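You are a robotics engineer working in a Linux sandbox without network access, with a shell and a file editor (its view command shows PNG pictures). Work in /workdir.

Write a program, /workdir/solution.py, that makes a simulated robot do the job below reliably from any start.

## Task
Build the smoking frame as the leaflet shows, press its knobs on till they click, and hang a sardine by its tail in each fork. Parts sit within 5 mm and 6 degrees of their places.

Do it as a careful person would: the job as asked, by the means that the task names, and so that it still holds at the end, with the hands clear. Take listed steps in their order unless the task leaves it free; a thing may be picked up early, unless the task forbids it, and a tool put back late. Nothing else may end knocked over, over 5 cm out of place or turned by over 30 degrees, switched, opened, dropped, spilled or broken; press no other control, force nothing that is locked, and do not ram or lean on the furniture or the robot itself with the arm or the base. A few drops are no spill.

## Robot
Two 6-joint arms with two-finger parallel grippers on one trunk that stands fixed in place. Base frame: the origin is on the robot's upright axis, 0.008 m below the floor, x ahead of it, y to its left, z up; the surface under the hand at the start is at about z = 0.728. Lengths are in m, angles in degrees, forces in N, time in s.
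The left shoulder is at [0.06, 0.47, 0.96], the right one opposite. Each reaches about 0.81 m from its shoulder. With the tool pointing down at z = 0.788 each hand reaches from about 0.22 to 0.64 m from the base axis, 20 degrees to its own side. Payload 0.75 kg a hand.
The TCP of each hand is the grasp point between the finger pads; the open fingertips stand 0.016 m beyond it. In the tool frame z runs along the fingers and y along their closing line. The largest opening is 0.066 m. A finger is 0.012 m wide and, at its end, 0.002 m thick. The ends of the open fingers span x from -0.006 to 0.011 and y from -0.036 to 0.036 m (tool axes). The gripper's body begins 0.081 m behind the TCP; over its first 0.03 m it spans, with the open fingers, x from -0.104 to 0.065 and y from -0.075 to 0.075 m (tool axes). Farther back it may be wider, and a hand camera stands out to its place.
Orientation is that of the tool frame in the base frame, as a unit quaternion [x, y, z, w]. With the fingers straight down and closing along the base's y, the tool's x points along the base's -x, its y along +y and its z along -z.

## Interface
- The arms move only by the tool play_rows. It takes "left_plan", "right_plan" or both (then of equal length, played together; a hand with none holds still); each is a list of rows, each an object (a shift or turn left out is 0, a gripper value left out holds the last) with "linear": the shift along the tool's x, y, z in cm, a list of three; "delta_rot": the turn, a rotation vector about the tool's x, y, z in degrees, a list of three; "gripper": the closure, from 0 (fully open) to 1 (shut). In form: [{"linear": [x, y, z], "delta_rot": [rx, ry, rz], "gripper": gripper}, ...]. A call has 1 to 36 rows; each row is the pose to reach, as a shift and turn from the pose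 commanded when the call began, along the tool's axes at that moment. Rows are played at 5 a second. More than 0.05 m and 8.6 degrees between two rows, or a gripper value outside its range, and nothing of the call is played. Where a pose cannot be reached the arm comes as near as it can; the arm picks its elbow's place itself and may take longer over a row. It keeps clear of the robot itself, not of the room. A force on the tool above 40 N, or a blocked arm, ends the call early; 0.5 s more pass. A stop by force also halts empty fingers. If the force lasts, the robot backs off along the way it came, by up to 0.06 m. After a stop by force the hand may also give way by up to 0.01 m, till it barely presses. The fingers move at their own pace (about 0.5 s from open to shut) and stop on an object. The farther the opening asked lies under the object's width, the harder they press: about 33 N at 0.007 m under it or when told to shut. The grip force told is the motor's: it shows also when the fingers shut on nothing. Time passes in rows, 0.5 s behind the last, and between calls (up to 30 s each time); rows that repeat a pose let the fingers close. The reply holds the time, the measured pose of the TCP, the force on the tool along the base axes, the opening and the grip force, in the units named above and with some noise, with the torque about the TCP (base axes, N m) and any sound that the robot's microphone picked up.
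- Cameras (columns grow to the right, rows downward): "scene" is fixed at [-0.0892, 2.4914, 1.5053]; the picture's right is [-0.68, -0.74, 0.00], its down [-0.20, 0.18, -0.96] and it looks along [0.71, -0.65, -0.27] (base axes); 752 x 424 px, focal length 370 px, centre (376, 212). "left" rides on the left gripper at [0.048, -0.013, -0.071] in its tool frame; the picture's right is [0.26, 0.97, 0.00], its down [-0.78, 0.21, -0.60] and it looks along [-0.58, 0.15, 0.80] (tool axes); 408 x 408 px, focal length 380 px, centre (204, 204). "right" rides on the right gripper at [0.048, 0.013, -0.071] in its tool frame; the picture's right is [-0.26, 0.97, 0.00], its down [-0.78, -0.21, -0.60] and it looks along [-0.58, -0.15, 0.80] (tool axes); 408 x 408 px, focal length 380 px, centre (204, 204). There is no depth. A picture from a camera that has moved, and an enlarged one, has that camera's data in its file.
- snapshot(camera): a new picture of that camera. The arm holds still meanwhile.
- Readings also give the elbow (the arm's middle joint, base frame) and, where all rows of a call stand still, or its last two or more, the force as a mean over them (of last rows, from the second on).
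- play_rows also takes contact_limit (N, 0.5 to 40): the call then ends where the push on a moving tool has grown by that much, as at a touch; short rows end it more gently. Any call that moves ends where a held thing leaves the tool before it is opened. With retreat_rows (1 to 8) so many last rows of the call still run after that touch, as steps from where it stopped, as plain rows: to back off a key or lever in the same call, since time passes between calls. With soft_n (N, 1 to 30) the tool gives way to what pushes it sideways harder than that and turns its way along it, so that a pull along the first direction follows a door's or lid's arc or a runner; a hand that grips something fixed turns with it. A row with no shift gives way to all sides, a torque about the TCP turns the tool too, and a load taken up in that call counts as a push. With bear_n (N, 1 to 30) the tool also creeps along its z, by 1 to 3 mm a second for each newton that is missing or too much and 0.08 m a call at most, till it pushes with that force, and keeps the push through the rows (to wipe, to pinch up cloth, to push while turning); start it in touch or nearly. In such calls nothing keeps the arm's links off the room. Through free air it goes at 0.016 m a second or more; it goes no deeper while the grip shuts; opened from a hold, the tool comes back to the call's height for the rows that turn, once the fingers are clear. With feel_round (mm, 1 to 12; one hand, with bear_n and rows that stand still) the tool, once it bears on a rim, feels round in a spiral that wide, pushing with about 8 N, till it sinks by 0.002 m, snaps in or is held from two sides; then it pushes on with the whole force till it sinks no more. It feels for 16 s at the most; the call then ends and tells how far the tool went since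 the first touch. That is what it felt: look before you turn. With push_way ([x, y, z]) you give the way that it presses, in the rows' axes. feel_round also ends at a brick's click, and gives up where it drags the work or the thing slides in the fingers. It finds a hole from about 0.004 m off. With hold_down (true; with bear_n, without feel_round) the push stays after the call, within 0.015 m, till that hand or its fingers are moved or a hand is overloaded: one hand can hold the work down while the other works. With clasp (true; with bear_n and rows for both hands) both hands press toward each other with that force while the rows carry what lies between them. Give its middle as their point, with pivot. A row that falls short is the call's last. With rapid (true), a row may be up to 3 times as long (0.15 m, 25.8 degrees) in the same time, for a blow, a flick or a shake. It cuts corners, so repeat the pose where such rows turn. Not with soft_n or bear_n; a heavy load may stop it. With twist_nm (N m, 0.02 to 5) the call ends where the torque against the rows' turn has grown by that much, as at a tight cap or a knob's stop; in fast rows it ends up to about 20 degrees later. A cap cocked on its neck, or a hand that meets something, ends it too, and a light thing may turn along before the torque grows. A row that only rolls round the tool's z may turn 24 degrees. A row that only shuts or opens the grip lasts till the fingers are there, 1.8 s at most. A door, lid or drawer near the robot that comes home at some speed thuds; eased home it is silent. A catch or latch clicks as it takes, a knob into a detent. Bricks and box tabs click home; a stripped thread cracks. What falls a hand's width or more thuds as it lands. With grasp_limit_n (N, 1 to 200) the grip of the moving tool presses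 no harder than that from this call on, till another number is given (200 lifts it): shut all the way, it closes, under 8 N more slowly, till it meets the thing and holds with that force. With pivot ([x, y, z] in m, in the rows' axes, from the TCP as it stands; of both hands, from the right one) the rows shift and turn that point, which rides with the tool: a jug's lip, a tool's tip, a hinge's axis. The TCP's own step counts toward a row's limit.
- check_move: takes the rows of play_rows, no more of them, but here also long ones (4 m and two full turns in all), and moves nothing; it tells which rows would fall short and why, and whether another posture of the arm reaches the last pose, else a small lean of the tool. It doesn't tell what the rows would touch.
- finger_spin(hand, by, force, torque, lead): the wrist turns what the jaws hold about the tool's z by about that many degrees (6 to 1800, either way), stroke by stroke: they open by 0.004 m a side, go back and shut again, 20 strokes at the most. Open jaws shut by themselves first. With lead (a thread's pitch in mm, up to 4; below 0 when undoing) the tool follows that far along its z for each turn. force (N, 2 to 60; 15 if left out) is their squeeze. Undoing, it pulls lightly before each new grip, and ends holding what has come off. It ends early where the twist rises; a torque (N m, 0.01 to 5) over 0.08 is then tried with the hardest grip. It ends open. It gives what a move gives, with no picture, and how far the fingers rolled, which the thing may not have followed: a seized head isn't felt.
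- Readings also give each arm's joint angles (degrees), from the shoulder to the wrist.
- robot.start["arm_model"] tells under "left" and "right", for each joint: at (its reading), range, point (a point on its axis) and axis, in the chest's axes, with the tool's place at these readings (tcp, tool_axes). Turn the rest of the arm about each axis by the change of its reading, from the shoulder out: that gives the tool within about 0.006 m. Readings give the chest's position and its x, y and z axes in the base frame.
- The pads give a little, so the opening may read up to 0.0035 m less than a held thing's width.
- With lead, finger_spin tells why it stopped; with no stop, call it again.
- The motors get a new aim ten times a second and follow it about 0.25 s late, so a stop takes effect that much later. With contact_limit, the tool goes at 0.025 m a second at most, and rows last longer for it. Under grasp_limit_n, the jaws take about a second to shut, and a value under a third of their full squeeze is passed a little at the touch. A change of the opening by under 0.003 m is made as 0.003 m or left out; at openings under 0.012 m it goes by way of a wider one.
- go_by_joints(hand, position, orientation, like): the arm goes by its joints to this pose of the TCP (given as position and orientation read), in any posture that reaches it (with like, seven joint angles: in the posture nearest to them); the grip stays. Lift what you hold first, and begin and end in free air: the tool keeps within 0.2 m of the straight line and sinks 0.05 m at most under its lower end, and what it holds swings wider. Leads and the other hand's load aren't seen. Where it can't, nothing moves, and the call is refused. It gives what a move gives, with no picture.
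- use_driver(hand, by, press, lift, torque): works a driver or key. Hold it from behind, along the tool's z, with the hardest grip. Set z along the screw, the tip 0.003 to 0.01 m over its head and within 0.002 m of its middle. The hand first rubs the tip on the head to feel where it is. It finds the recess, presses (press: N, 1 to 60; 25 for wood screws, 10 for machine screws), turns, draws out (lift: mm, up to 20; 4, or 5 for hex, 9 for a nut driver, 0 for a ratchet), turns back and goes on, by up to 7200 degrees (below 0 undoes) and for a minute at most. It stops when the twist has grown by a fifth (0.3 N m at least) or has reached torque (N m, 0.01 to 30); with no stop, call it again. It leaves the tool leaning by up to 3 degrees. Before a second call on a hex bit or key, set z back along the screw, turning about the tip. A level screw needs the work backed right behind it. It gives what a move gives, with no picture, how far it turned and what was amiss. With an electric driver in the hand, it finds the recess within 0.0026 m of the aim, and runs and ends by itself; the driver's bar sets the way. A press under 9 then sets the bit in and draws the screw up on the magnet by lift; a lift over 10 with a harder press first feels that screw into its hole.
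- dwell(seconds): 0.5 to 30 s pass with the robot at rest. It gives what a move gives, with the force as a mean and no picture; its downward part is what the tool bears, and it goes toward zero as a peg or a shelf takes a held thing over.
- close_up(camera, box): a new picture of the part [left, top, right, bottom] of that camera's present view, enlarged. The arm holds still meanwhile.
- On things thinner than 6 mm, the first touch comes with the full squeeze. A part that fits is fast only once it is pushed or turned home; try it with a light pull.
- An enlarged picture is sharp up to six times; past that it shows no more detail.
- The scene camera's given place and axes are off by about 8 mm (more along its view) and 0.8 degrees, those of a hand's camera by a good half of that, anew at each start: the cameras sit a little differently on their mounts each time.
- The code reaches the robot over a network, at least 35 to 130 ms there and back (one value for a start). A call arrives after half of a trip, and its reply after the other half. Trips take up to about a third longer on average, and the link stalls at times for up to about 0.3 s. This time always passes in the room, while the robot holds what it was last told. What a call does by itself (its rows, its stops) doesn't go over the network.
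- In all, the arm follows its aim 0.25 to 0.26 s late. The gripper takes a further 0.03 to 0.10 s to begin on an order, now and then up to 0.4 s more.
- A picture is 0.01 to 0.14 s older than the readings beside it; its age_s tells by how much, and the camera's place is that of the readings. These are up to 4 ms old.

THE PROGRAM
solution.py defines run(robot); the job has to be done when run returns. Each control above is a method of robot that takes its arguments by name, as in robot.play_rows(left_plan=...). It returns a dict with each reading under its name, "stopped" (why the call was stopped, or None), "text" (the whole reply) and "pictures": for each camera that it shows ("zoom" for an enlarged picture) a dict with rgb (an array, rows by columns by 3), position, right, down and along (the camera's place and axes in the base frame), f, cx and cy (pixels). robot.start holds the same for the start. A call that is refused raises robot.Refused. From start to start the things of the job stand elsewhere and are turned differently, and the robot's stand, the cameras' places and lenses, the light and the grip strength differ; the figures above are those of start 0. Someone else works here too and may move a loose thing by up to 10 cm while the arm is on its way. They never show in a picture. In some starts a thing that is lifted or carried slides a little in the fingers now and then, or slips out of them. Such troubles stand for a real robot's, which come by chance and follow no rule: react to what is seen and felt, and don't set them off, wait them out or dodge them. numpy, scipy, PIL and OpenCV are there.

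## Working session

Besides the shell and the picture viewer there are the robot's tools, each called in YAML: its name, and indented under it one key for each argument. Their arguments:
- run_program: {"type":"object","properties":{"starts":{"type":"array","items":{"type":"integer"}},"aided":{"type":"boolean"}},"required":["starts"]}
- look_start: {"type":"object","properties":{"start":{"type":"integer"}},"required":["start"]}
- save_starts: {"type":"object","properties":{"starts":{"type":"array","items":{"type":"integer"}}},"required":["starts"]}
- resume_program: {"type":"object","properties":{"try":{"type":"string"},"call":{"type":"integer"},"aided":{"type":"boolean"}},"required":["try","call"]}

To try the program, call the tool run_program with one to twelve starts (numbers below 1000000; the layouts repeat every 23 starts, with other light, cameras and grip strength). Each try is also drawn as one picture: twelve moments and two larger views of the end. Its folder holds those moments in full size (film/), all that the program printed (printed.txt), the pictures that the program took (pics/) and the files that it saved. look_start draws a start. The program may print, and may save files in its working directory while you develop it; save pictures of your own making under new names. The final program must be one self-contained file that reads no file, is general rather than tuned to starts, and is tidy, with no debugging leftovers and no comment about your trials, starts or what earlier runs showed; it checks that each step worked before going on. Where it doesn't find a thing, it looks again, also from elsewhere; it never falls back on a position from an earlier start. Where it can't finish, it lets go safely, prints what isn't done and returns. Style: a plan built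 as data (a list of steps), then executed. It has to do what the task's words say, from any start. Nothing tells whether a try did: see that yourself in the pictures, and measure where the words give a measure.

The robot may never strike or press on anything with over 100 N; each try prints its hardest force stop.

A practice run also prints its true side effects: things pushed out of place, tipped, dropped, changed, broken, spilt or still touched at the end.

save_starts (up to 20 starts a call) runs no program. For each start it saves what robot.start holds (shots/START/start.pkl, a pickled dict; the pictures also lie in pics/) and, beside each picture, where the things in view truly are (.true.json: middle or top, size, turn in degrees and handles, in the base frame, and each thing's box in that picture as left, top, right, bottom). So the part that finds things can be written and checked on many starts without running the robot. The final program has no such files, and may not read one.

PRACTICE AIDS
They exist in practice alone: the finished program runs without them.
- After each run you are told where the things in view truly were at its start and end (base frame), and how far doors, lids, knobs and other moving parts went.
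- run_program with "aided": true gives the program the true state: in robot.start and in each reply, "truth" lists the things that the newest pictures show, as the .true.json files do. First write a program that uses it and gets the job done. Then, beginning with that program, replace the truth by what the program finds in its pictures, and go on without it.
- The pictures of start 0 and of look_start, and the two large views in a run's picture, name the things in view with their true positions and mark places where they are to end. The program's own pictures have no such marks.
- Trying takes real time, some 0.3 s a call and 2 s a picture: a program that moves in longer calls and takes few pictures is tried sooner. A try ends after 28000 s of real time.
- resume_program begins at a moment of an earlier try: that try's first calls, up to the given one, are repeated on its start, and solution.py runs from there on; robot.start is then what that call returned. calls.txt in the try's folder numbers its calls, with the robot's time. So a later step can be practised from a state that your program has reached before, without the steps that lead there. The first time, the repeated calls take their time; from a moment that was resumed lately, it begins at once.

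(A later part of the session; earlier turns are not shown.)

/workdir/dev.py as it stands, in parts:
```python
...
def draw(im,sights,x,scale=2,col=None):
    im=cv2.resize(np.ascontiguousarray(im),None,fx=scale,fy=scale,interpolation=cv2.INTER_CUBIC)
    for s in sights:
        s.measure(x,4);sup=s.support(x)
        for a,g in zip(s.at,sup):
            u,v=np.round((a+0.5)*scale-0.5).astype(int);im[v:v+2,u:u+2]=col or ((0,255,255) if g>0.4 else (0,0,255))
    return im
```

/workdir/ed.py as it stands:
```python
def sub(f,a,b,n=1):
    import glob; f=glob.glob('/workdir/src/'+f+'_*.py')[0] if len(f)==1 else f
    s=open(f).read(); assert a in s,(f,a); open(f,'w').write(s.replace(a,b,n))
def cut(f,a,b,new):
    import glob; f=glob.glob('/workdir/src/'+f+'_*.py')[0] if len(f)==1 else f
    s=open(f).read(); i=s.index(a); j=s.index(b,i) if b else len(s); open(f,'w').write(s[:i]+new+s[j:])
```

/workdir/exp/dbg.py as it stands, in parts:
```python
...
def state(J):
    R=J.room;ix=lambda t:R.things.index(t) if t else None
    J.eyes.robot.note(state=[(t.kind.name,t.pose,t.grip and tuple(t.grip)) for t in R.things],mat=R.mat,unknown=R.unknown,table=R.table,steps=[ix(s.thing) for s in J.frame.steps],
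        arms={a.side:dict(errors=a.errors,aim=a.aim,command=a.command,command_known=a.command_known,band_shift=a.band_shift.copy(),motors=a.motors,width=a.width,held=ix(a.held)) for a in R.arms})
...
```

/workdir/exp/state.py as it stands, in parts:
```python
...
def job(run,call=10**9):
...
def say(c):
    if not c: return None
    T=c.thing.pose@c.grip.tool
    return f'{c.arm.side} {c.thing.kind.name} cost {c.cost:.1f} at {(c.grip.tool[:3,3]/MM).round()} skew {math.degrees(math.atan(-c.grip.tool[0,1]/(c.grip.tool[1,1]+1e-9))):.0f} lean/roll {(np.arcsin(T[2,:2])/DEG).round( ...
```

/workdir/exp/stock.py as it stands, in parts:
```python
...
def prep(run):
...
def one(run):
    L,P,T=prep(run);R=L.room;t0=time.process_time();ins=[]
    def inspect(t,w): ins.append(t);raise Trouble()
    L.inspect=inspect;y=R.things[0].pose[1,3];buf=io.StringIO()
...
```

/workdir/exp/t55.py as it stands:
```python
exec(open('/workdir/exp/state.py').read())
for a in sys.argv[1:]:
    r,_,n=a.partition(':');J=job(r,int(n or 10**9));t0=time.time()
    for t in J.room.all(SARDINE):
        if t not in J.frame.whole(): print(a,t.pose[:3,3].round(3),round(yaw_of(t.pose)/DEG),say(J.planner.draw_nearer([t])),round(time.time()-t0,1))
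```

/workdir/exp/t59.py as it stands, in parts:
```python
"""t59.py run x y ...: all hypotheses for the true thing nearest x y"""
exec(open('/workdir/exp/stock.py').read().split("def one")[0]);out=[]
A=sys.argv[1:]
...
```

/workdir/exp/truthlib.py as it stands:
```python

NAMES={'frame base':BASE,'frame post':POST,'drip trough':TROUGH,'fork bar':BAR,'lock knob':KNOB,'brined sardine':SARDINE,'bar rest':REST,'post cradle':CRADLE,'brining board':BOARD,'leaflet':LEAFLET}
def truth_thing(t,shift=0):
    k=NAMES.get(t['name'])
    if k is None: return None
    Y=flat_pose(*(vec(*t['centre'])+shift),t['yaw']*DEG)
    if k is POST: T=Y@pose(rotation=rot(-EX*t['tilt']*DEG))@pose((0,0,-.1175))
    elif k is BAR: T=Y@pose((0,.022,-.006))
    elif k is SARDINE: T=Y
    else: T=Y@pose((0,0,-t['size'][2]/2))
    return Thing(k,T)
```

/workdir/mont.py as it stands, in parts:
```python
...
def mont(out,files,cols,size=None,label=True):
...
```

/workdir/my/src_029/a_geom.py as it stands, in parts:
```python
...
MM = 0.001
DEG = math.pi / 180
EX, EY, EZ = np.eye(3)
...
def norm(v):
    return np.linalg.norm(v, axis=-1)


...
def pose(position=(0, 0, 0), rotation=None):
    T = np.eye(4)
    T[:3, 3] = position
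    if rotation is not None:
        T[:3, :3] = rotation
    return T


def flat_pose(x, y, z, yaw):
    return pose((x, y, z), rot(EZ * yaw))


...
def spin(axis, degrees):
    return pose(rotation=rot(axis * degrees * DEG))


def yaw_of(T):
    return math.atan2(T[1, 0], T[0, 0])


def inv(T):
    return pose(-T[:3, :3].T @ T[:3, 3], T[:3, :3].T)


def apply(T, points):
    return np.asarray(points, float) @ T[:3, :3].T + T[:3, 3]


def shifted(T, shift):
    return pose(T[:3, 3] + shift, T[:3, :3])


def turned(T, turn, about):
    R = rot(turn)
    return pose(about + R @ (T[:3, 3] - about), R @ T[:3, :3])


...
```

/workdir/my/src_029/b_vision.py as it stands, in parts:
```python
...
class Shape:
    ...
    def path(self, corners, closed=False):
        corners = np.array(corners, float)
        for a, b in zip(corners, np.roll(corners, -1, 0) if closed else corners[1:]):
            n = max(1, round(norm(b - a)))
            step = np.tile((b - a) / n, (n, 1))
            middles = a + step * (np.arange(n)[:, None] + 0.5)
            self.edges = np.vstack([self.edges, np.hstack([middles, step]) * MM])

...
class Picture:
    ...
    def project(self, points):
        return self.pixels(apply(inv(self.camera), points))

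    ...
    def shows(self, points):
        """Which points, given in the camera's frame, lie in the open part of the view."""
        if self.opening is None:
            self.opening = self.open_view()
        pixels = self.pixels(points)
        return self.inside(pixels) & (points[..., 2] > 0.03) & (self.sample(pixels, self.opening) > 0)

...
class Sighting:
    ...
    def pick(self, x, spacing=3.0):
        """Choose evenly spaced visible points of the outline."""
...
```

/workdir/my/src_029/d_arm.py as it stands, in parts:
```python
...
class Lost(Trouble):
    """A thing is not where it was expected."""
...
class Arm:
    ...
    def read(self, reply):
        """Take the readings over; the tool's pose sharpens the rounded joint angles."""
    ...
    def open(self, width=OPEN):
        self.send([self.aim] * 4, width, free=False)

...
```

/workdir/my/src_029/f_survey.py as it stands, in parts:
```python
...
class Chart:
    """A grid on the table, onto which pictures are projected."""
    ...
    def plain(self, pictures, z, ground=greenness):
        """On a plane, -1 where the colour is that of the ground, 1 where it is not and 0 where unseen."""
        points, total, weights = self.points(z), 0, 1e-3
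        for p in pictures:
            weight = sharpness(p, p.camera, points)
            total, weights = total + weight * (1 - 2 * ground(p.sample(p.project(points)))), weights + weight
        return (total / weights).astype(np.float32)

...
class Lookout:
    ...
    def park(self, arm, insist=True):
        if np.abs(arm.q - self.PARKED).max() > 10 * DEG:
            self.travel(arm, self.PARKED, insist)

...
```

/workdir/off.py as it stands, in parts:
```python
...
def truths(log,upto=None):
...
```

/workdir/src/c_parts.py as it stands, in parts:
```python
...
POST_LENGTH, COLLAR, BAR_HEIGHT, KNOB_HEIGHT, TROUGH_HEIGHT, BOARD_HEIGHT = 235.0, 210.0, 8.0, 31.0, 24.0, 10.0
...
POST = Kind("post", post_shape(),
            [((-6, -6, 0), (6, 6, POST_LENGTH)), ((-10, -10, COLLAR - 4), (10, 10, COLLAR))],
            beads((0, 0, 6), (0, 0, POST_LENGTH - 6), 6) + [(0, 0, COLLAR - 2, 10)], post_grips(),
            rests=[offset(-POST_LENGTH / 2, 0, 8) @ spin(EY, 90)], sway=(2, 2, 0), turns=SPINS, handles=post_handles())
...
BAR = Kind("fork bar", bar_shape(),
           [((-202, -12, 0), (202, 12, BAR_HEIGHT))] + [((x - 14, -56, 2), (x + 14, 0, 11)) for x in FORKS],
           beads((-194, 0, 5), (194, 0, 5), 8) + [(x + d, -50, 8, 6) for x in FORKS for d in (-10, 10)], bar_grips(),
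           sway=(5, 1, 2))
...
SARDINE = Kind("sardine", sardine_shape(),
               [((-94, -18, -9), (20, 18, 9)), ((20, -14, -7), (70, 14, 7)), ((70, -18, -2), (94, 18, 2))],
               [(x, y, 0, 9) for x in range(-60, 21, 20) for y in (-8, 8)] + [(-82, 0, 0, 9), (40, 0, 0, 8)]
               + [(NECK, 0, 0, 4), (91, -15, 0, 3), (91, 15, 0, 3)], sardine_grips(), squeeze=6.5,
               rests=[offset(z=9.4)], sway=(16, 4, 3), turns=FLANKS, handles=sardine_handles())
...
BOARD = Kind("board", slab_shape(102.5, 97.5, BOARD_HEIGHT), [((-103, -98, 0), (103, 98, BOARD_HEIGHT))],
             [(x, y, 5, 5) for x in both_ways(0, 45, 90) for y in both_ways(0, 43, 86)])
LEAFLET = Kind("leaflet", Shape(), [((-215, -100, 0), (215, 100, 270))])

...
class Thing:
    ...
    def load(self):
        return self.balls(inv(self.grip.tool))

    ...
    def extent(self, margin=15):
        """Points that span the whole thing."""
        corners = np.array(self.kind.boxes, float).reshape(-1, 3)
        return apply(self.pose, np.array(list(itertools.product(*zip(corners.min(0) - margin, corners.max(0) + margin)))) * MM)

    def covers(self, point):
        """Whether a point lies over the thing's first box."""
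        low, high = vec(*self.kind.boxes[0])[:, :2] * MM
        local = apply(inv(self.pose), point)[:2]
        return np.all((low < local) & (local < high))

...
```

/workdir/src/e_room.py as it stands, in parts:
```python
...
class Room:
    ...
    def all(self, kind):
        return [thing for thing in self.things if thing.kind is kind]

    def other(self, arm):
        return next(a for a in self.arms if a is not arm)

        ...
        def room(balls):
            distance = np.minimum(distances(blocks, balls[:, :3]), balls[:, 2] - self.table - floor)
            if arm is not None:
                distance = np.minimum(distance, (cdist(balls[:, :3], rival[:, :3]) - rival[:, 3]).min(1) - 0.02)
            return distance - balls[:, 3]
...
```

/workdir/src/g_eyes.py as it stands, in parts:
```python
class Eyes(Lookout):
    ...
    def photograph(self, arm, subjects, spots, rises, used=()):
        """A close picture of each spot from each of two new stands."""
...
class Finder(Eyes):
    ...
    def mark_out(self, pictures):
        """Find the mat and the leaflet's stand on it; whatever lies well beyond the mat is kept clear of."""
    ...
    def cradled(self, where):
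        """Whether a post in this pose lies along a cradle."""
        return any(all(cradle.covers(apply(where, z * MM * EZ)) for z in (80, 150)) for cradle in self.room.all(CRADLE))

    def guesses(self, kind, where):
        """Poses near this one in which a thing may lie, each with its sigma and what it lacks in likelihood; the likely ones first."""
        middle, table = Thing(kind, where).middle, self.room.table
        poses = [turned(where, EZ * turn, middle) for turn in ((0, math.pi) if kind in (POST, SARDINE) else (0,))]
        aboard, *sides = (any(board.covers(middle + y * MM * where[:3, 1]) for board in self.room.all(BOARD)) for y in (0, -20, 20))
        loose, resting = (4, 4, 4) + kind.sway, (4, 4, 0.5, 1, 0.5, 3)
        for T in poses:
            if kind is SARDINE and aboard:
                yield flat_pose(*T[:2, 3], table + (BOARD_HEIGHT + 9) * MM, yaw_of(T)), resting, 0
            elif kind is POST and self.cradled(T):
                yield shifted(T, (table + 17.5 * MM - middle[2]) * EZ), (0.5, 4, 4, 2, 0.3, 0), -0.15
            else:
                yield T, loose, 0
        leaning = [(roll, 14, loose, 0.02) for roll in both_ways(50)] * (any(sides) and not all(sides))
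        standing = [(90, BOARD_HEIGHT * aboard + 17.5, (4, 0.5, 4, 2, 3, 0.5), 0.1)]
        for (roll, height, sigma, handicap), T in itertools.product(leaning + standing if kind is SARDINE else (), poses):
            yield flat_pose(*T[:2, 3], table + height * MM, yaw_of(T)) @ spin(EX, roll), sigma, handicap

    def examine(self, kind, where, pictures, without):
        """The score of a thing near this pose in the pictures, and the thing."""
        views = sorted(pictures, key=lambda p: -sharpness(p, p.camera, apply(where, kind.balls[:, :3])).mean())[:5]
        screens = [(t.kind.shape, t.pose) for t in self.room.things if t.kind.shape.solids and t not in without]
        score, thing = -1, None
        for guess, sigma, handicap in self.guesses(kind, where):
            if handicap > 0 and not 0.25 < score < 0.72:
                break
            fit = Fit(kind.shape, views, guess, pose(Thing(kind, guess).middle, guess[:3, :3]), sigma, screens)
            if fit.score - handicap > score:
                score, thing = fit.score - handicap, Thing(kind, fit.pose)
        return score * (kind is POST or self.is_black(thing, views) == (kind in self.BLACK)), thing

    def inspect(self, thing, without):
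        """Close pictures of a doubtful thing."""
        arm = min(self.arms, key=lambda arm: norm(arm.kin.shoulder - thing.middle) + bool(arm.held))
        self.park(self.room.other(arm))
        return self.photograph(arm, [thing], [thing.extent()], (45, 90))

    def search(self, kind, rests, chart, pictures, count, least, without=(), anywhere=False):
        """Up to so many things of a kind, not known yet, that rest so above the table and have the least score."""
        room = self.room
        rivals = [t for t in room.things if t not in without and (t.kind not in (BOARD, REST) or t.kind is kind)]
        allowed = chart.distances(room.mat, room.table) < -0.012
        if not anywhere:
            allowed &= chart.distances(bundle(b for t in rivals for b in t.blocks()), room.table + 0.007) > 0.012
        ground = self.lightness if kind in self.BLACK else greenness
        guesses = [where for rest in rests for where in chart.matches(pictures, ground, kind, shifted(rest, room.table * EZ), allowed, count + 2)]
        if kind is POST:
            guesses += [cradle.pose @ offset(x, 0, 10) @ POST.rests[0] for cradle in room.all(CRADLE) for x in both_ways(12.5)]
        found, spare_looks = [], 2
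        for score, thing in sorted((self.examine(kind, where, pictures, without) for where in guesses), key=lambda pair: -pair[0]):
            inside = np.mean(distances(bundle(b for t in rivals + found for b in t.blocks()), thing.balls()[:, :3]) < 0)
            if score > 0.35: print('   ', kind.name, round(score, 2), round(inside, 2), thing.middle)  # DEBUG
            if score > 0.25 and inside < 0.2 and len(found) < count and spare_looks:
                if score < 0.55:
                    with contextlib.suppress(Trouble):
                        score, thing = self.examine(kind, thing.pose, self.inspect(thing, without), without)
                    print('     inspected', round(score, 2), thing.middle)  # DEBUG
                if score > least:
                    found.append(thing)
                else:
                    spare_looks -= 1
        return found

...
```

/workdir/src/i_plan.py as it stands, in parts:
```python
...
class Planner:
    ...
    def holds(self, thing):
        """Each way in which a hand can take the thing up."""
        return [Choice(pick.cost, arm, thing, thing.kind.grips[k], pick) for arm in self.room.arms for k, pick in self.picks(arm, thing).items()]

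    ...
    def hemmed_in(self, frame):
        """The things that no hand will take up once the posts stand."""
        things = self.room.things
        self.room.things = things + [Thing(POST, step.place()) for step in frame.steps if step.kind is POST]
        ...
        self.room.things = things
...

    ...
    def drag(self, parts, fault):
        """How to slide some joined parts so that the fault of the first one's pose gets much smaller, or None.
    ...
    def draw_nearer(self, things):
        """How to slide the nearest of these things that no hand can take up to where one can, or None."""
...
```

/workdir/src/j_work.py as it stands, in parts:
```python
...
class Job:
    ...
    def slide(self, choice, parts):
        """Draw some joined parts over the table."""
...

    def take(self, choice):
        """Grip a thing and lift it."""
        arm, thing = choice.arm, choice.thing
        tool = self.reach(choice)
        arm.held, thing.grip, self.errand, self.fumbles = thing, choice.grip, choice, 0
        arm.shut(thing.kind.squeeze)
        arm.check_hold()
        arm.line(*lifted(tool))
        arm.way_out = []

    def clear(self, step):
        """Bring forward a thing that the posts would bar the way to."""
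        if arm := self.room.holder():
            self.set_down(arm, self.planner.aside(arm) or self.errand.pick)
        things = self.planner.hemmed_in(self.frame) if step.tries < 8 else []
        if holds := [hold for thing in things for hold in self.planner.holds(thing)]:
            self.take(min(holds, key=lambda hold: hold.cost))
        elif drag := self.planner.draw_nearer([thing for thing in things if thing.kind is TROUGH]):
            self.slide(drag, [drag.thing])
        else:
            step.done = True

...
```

View /workdir/my/a.png

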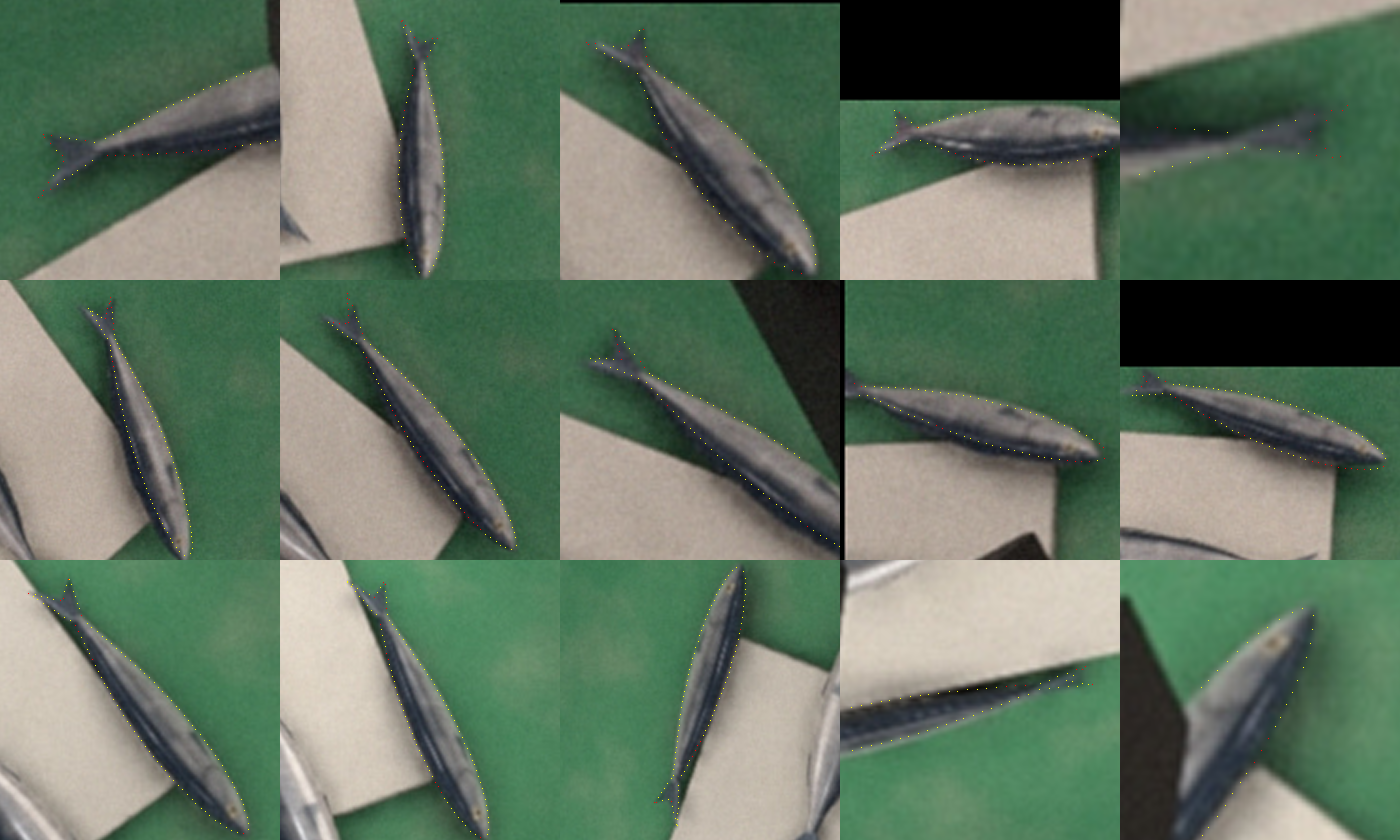

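```bash
cd /workdir && PYTHONPATH=. python3 - <<'E'
from ed import *
cut('g','    def guesses(self','    def examine','''    def guesses(self, kind, where):
        """Poses near this one in which a thing may lie, each with its sigma and what it lacks in likelihood; the likely ones first."""
        middle, table = Thing(kind, where).middle, self.room.table
        poses = [turned(where, EZ * turn, middle) for turn in ((0, math.pi) if kind in (POST, SARDINE) else (0,))]
        aboard = any(board.covers(middle) for board in self.room.all(BOARD))
        ground = table + BOARD_HEIGHT * MM * aboard
        for T in poses:
            if kind is SARDINE and aboard:
                yield flat_pose(*T[:2, 3], ground + 9 * MM, yaw_of(T)), (4, 4, 0.5, 1, 0.5, 3), 0
            elif kind is POST and self.cradled(T):
                yield shifted(T, (table + 17.5 * MM - middle[2]) * EZ), (0.5, 4, 4, 2, 0.3, 0), -0.15
            else:
                yield T, (4, 4, 4) + kind.sway, 0
        for T in poses if kind is SARDINE else ():
            yield flat_pose(*T[:2, 3], ground + 17.5 * MM, yaw_of(T)) @ spin(EX, 90), (4, 1, 4, 5, 3, 1), 0.1

''')
sub('g','''    def inspect(self, thing, without):
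        """Close pictures of a doubtful thing."""
        arm = min(self.arms, key=lambda arm: norm(arm.kin.shoulder - thing.middle) + bool(arm.held))
        self.park(self.room.other(arm))
        return self.photograph(arm, [thing], [thing.extent()], (45, 90))
''','''    def inspect(self, thing, without=()):
        """Measure a thing in close pictures; returns its score."""
        arm = min(self.arms, key=lambda arm: norm(arm.kin.shoulder - thing.middle) + bool(arm.held))
        self.park(self.room.other(arm))
        score, seen = self.examine(thing.kind, thing.pose, self.photograph(arm, [thing], [thing.extent()], (45, 90)), [thing, *without])
        print('     inspected', round(score, 2), seen.middle, ((seen.pose - thing.pose)[:3, 3] / MM).round(1), np.arcsin(seen.pose[2, :2]) / DEG)  # DEBUG
        if score > 0.42:
            thing.pose = seen.pose
        return score
''')
sub('g','''                        score, thing = self.examine(kind, thing.pose, self.inspect(thing, without), without)
                    print('     inspected', round(score, 2), thing.middle)  # DEBUG
''','''                        score = self.inspect(thing, without)
''')
sub('j','self.slide(drag, [drag.thing])','self.draw(drag)',2)
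sub('j','''    def take(self''','''    def draw(self, choice):
        """Slide a loose thing as planned, or as a closer look at it suggests."""
        if self.eyes.inspect(choice.thing) < 0.42:
            raise Lost(choice.thing)
        self.slide(self.planner.draw_nearer([choice.thing]) or choice, [choice.thing])

    def take(self''')
sub('exp/stock.py','def inspect(t,w)','def inspect(t,w=())')
E
python3 exp/t55.py 029_start15:616 029_start15 029_start16:801 029_start16 029_start2:695 029_start3:764 029_start17:801 029_start0:774 029_start10:956; cat > exp/t56.py <<'E'
exec(open('/workdir/exp/state.py').read())
J=job('029_start11',118);P=J.planner;R=J.room;t=time.time()
h=P.hemmed_in(J.frame);print([(t.kind.name,t.middle) for t in h],time.time()-t);print([len(P.holds(t)) for t in R.all(POST)+R.all(BAR)])
c=P.draw_nearer(h[:1]);print(say(c));T=c.thing.pose@c.grip.tool;c.thing.pose=T@c.pick.way[-1]@inv(c.grip.tool);print(c.thing.middle,len(P.holds(c.thing)),[(t.kind.name,t.middle) for t in P.hemmed_in(J.frame)])
J=job('029_start2',695);P=J.planner;R=J.room
f=[t for t in R.all(SARDINE) if t.pose[1,3]<-.2][0];f.pose=flat_pose(.553,-.206,.753,55*DEG)@spin(EX,90);print(say(P.draw_nearer([f])))
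E
python3 exp/t56.py
```

```text
029_start15:616 [0.603 0.35  0.73 ] 91 left sardine cost 6.9 at [51.  8. 11.] skew 26 lean/roll [42.  0.] q [-7. 48. 86. 59. 48. 67.] n 4 0.5
029_start15:616 [ 0.743 -0.316  0.727] 116 right sardine cost 9.9 at [38.  6. 19.] skew 42 lean/roll [-29.  16.] q [ 18.  62.  50. -14.  36.  54.] n 12 1.1
029_start15 [0.638 0.348 0.728] 91 left sardine cost 9.3 at [-69.   4.  13.] skew 0 lean/roll [  0. -16.] q [ 20.  54.  62.  -8.  49. 116.] n 10 0.5
029_start16:801 [ 0.761 -0.403  0.727] 77 right sardine cost 6.6 at [-62.   8.   6.] skew -45 lean/roll [-41.  -8.] q [ -5.  62.  57.  45.  30. -77.] n 8 0.5
029_start16 [ 0.773 -0.402  0.719] 97 None 0.3
029_start2:695 [0.608 0.479 0.744] 88 left sardine cost 2.3 at [-32.   1.  12.] skew -0 lean/roll [15.  8.] q [  7.  49.  73. -20.  54. -73.] n 4 0.8
029_start2:695 [ 0.666 -0.27   0.737] 96 right sardine cost 6.9 at [-72.  11.  10.] skew -29 lean/roll [42. -0.] q [ 0. 61. 57. 49. 57. 84.] n 11 2.2
029_start3:764 [ 0.752 -0.377  0.731] -74 right sardine cost 10.0 at [-54.  -6.  17.] skew 53 lean/roll [-29.  16.] q [ 13.  62.  50. -10.  35.  46.] n 10 0.4
029_start17:801 [ 0.705 -0.13   0.741] -27 right sardine cost 5.6 at [-70.  -5.  11.] skew 26 lean/roll [-41.   8.] q [ 38.  60.  55. -41.  33.  73.] n 10 0.7
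029_start0:774 [ 0.715 -0.138  0.739] -165 right sardine cost 5.9 at [55. -2. 15.] skew -1 lean/roll [-41.  -8.] q [ 34.  59.  60. -41.  28.  46.] n 14 0.9
029_start10:956 [ 0.791 -0.508  0.739] -144 right sardine cost 5.9 at [49. -4. 12.] skew -25 lean/roll [-42.   0.] q [-10.  61.  56.  33.  27. -46.] n 12 1.0Traceback (most recent call last):
  File "/workdir/exp/t56.py", line 2, in <module>
    J=job('029_start11',118);P=J.planner;R=J.room;t=time.time()
  File "<string>", line 8, in job
IndexError: list index out of range
```

```bash
cd /workdir && sed -i "s/job('029_start11',118)/job('029_start11',126)/" exp/t56.py && python3 exp/t56.py; cat > exp/t60.py <<'E'
exec(open('/workdir/exp/state.py').read())
for r in sorted(glob.glob('runs/02[679]_*')):
    r=os.path.basename(r);log,_=load(r);J=job(r);L=J.room.all(LEAFLET)[0]
    t=[t for t in truths(log) if t['name']=='leaflet']
    if t: t=t[0];T=flat_pose(*t['centre'],t['yaw']*DEG);print(r[4:],t['size'],t['yaw'],(apply(inv(T),L.pose[:3,3])/MM).round()[:2],round((yaw_of(L.pose)/DEG-t['yaw']+90)%180-90),end='; ')
E
python3 exp/t60.py; python3 -c "
import cv2
im=cv2.imread('runs/029_start2/film.png');print(im.shape);h=im.shape[0];cv2.imwrite('my/a.png',im[int(h*.58):])"
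```

```text
[('trough', array([ 0.623, -0.043,  0.727]))] 0.9999206066131592
[0, 31, 34]
right trough cost 3.7 at [-79.   3.  31.] skew -90 lean/roll [-32.  -0.] q [ 39.  63.  53. -31.  46.  63.] n 10
[ 0.578 -0.121  0.727] 24 []
right sardine cost 1.0 at [-24.   7.   0.] skew 0 lean/roll [0. 0.] q [ 26.  51.  67.   0.  62. -29.] n 7
(1000, 1280, 3)Traceback (most recent call last):
  File "/workdir/exp/t60.py", line 3, in <module>
    r=os.path.basename(r);log,_=load(r);J=job(r);L=J.room.all(LEAFLET)[0]
                                          ~~~^^^
  File "<string>", line 8, in job
IndexError: list index out of range
```

View /workdir/my/a.png

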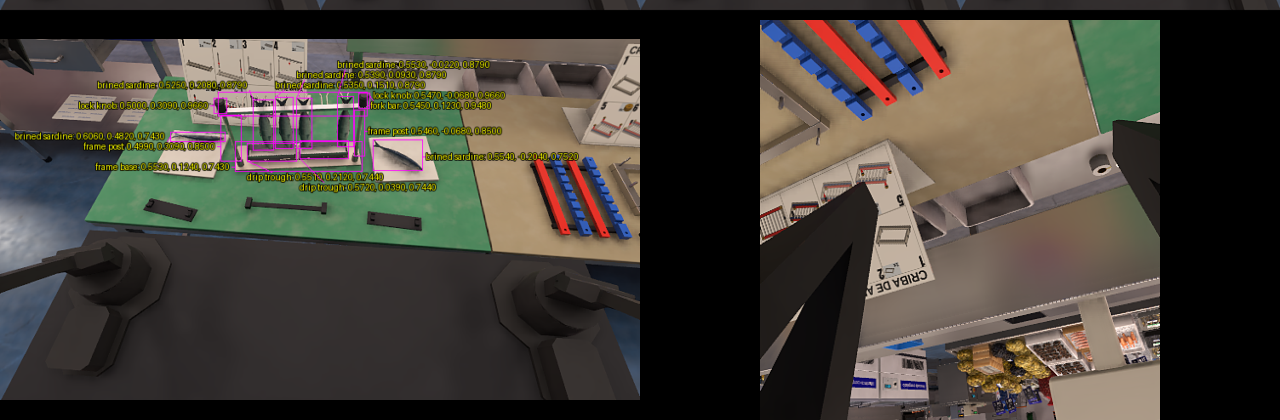

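```bash
cd /workdir && sed -i "s/runs\/02\[679\]_/runs\/02[579]_/" exp/t60.py && python3 exp/t60.py; python3 - <<'E'
import sys;sys.path.insert(0,'/workdir')
exec(open('/workdir/exp/stock.py').read().split("def one")[0])
L,P,T=prep('029_start2');t=[t for t in T if t.kind is LEAFLET][0];out=[]
C=np.array([(x,y,z) for x in(-210,210) for y,z in((-95,0),(0,266),(95,0))])*MM
P=sorted(P,key=lambda p:-p.shows(apply(inv(p.camera),apply(t.pose,C))).sum())[:4]
for p in P:
    im=np.ascontiguousarray(p.rgb[...,::-1]);u=p.project(apply(t.pose,C)).clip(-2000,2000).astype(np.int32)
    cv2.polylines(im,[u[:3],u[3:]],True,(0,0,255),1);out.append(cv2.resize(im,(330,330)))
mont('/workdir/my/a.png',out,4)
E
```

```text
start15 [0.42, 0.193, 0.265] -81.0 [-1.  1.] 1; start18 [0.42, 0.193, 0.265] -84.0 [ 617. -351.] -84; start22 [0.42, 0.193, 0.265] -90.0 [-3.  6.] 2; start49 [0.42, 0.193, 0.265] -86.0 [-16.   2.] 2; start0 [0.42, 0.193, 0.265] -92.0 [-7.  4.] 0; start10 [0.42, 0.193, 0.265] -97.0 [-2.  6.] 1; start11 [0.42, 0.193, 0.265] -98.0 [-4. -2.] 2; start15 [0.42, 0.193, 0.265] -81.0 [5. 5.] 1; start16 [0.42, 0.193, 0.265] -80.0 [ 2. -5.] 0; start17 [0.42, 0.193, 0.265] -88.0 [ 8. 13.] 0; start20 [0.42, 0.193, 0.265] -95.0 [ 7. 11.] -1; start3 [0.42, 0.193, 0.265] -86.0 [-14.   5.] 2; start0 [0.42, 0.193, 0.265] -92.0 [-2.  4.] 0; start10 [0.42, 0.193, 0.265] -97.0 [-2.  6.] 1; start11 [0.42, 0.193, 0.265] -98.0 [ 1. -1.] 2; start15 [0.42, 0.193, 0.265] -81.0 [5. 5.] 1; start16 [0.42, 0.193, 0.265] -80.0 [ 2. -5.] 0; start17 [0.42, 0.193, 0.265] -88.0 [ 8. 13.] 0; start2 [0.42, 0.193, 0.265] -90.0 [2. 5.] 2; start3 [0.42, 0.193, 0.265] -86.0 [-19.   5.] 2; 
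```

View /workdir/my/a.png

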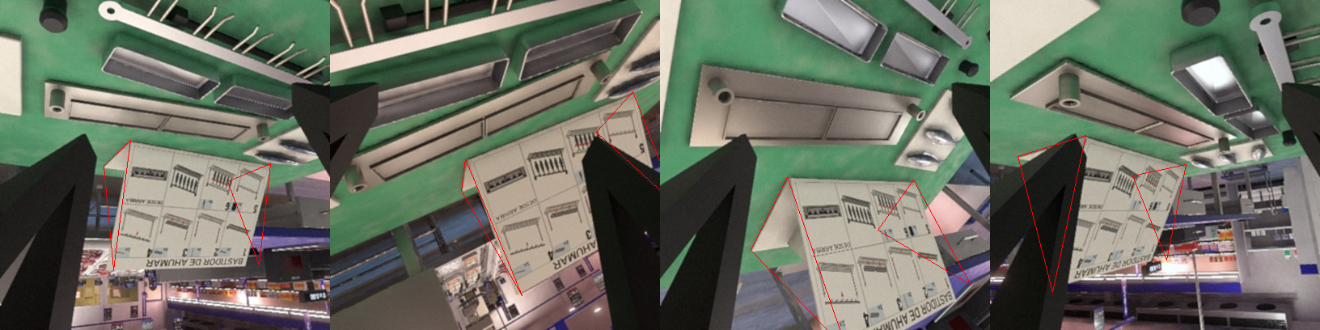

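```bash
cd /workdir && PYTHONPATH=. python3 - <<'E'
from ed import *
sub('c','[((-215, -100, 0), (215, 100, 270))]','[((-225, 0.35 * z - 106, z), (225, 106 - 0.35 * z, z + 55)) for z in range(0, 270, 55)]')
E
python3 - <<'E'
import sys;sys.path.insert(0,'/workdir')
exec(open('/workdir/exp/stock.py').read().split("def one")[0])
L,P,T=prep('025_start18');t=[t for t in T if t.kind is LEAFLET][0];L.mark_out(P);print(t.pose[:3,3],L.room.all(LEAFLET)[0].pose[:3,3],len(P))
c=Chart((0.15,-1.1),(1.1,1.1),.005);pl=c.plain(P,L.room.table);cv2.imwrite('my/a.png',cv2.resize(((pl+1)*127).astype(np.uint8),None,fx=2,fy=2))
E
sed -n '/^class Chart/,/^class Lookout/p' src/f_survey.py; sed -n '/def calibrate/,$p' src/f_survey.py
```

```text
[0.718 0.662 0.728] [0.73  0.67  0.727] 41
class Chart:
    """A grid on the table, onto which pictures are projected."""

    WAYS = np.array([(math.cos(k * math.pi / 12), math.sin(k * math.pi / 12), 0) for k in range(12)])

    def __init__(self, low, high, cell):
        self.low, self.cell = vec(*low), cell
        self.xy = np.stack(np.meshgrid(*(np.arange(a, b, cell) for a, b in zip(low, high)), indexing="ij"), -1)

    def points(self, z):
        return np.dstack([self.xy, np.full(self.xy.shape[:2], z)])

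    def distances(self, blocks, z):
        return np.array([distances(blocks, row) for row in self.points(z)])

    def at(self, values, xy):
        """The values of the cells nearest to these points."""
        cells = np.clip(np.round((xy - self.low) / self.cell).astype(int), 0, np.subtract(values.shape, 1))
        return values[cells[..., 0], cells[..., 1]]

    def plain(self, pictures, z, ground=greenness):
        """On a plane, -1 where the colour is that of the ground, 1 where it is not and 0 where unseen."""
        points, total, weights = self.points(z), 0, 1e-3
        for p in pictures:
            weight = sharpness(p, p.camera, points)
            total, weights = total + weight * (1 - 2 * ground(p.sample(p.project(points)))), weights + weight
        return (total / weights).astype(np.float32)

    def patches(self, plain, half_size, count):
        """The places and turns of the likeliest rectangles of this size that have mat round them."""
        reach = math.ceil((norm(half_size) + 0.03) / self.cell)
        grid = np.stack(np.meshgrid(*[np.arange(-reach, reach + 1) * self.cell] * 2, indexing="ij"), -1)
        yaws, scores = np.arange(0, 180, 4) * DEG, []
        for yaw in yaws:
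            out = (np.abs(grid @ rot(EZ * yaw)[:2, :2]) - half_size).max(2) / MM
            inner, outer = out < -3, (out > 6) & (out < 26)
            kernel = (inner / inner.sum() - outer / outer.sum()).astype(np.float32)
            scores.append(cv2.filter2D(plain, -1, kernel, borderType=cv2.BORDER_CONSTANT))
        return [(x, y, yaw) for _, x, y, yaw in self.peaks(np.max(scores, 0), yaws[np.argmax(scores, 0)], 0.06, count)]

    def peaks(self, scores, yaws, apart, count):
        """The highest scores, each with its place and its turn."""
        tops = np.argwhere(scores >= ndimage.maximum_filter(scores, 2 * round(apart / self.cell) + 1))
        tops = tops[np.argsort(-scores[tuple(tops.T)])[:count]]
        return [(scores[i, j], *self.xy[i, j], yaws[i, j]) for i, j in tops]

    def matches(self, pictures, ground, kind, rest, allowed, count):
        """The likeliest poses of a thing that rests so, turned, on an allowed cell."""
        eye = apply(inv(rest), 9 * EZ)
        points, steps = kind.shape.outline(eye)
        length = norm((steps @ rest[:3, :3].T)[:, :2]) * ~kind.shape.hides(eye, points)
        heights = apply(rest, points)[:, 2]
        length *= np.abs(heights - np.median(heights[length > 0])) < 0.012
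        keep = np.searchsorted(np.cumsum(length), (np.arange(90) + 0.5) / 90 * length.sum())
        points, steps = apply(rest, points[keep]), steps[keep] @ rest[:3, :3].T
        inside = np.resize(apply(rest, kind.balls[:, :3]), (25, 3))
        z, radius = np.percentile(points[:, 2], 70), norm(points[:, :2]).max()
        edges, pad = self.edges(pictures, z), math.ceil(radius / self.cell) + 1
        layers = np.pad([*(edges - 0.6 * edges.mean(0)), 0.5 * self.plain(pictures, z, ground)], ((0, 0), (pad, pad), (pad, pad)))
        rows, columns = self.xy.shape[:2]
        best, yaws = np.full((2, rows, columns), -1e9, np.float32)
        for yaw in np.arange(0, 2 * math.pi, 1.3 * self.cell / radius):
            ways = np.round((np.arctan2(steps[:, 1], steps[:, 0]) + yaw) * 12 / math.pi).astype(int) % 12
            cells = np.round(np.vstack([points, inside]) @ rot(-EZ * yaw) / self.cell).astype(int) + pad
            total = np.zeros_like(best)
            for (i, j, _), k in itertools.zip_longest(cells, ways, fillvalue=12):
                total += layers[k, i:i + rows, j:j + columns]
            yaws[total > best] = yaw
            best = np.maximum(best, total)
        return [flat_pose(x, y, 0, yaw) @ rest for _, x, y, yaw in self.peaks(best - 100 * ~allowed, yaws, 0.012, count)]

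    def edges(self, pictures, z):
        """For twelve ways on a plane, how much the pictures agree that an edge runs that way through each cell."""
        points = self.points(z)
        total, weights = np.zeros((12,) + points.shape[:2], np.float32), 0.15
        for p in pictures:
            weight = sharpness(p, p.camera, points)
            cells = np.nonzero(weight > 0.1)
            seen = apply(inv(p.camera), points[cells]).astype(np.float32)
            if len(seen):
                maps = p.edge_maps(max(1, round(0.7 * self.cell * p.f / np.median(seen[:, 2]))))
                u, v = (p.pixels(seen) + 0.5).astype(int).T
                for k, way in enumerate(self.WAYS @ p.camera[:3, :3]):
                    du, dv = (way[:2] - seen[:, :2] * (way[2] / seen[:, 2:])).T
                    across = np.round(np.arctan2(-du, dv) * (12 / math.pi)).astype(int) % 12
                    total[k][cells] += weight[cells] * maps[across, v, u]
                weights = weights + weight * (weight > 0.1)
        return (total / weights).astype(np.float32)


class Lookout:
    def calibrate(self):
        """Look at the base from many postures, which shows the arms' errors and the table's height."""
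        fits = [self.find_base()]
        for arm in self.arms:
            arm.seen_mount = arm.mount()
        base, covariance = self.adjust(fits, flat_pose(*fits[0].found[:2, 3], self.room.table, yaw_of(fits[0].found)))
        for arm in sorted(self.arms, key=lambda a: a is not fits[0].picture.arm):
            self.park(self.room.other(arm))
            far = max(0.6, norm(base[:3, 3] - arm.kin.shoulder) - 0.25)
            candidates = self.viewpoints(arm, base[:3, 3], (0.3, far), flattest=20, count=300)
            candidates.sort(key=lambda q: -min(6, arm.lens.shows(apply(inv(arm.kin.forward(q) @ arm.mount()) @ base, BASE.balls[:, :3])).sum()))
            del candidates[120:]
            for _ in range(min(self.VIEWS, len(candidates))):
                q, blur = self.telling_view(arm, candidates, base, covariance)
                try:
                    self.travel(arm, q)
                except Trouble:
                    continue
                self.album.append(arm.snapshot())
                fit = self.fit_base(self.album[-1], base, int(np.clip(3 * blur, 8, 75)))
                if fit.score > 0.45:
                    fits.append(fit)
                    base, covariance = self.adjust(fits, base)
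            self.fit_fingers(arm)
            arm.seen_mount = arm.mount()
            base, covariance = self.adjust(fits, base)
        fits = [self.fit_base(picture, base, 4) for picture in self.album[2:]]
        fits = [fit for fit in fits if fit.score > 0.45]
        base, _ = self.adjust(fits, base)
        print(np.round(self.misses, 1), base[:3, 3], yaw_of(base) / DEG)
        self.room.table = base[2, 3]
        return base

    def sweep(self, points, views):
        """Take pictures till these points on the table are each seen well two or three times."""
        wanted, pictures = np.full(len(points), 2.2), []
        for arm in self.arms:
            other = self.room.other(arm)
            own = (norm(points - arm.kin.shoulder) < norm(points - other.kin.shoulder)) | bool(other.held)
            if arm.held or not (wanted * own).any():
                continue
            self.park(other)
            targets = points[self.rng.choice(np.flatnonzero(own), 30)]
            postures = [q for target in targets for q in self.viewpoints(arm, target, (0.33, 0.6), flattest=42, count=6)]
            seen = np.array([sharpness(arm.lens, arm.kin.forward(q) @ arm.mount(), points) for q in postures])
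            for _ in range(min(len(postures), math.ceil(views * own.mean()))):
                gains = np.minimum(seen, wanted) @ (wanted * (0.4 + own))
                k = np.argmax(gains / (1 + 0.08 * np.abs(np.array(postures) - arm.q).max(1)))
                if gains[k] < 0.02 * len(points):
                    break
                with contextlib.suppress(Trouble):
                    self.travel(arm, postures[k])
                    pictures.append(arm.snapshot())
                    wanted = np.maximum(wanted - seen[k], 0)
                seen[k] = 0
        return pictures
```

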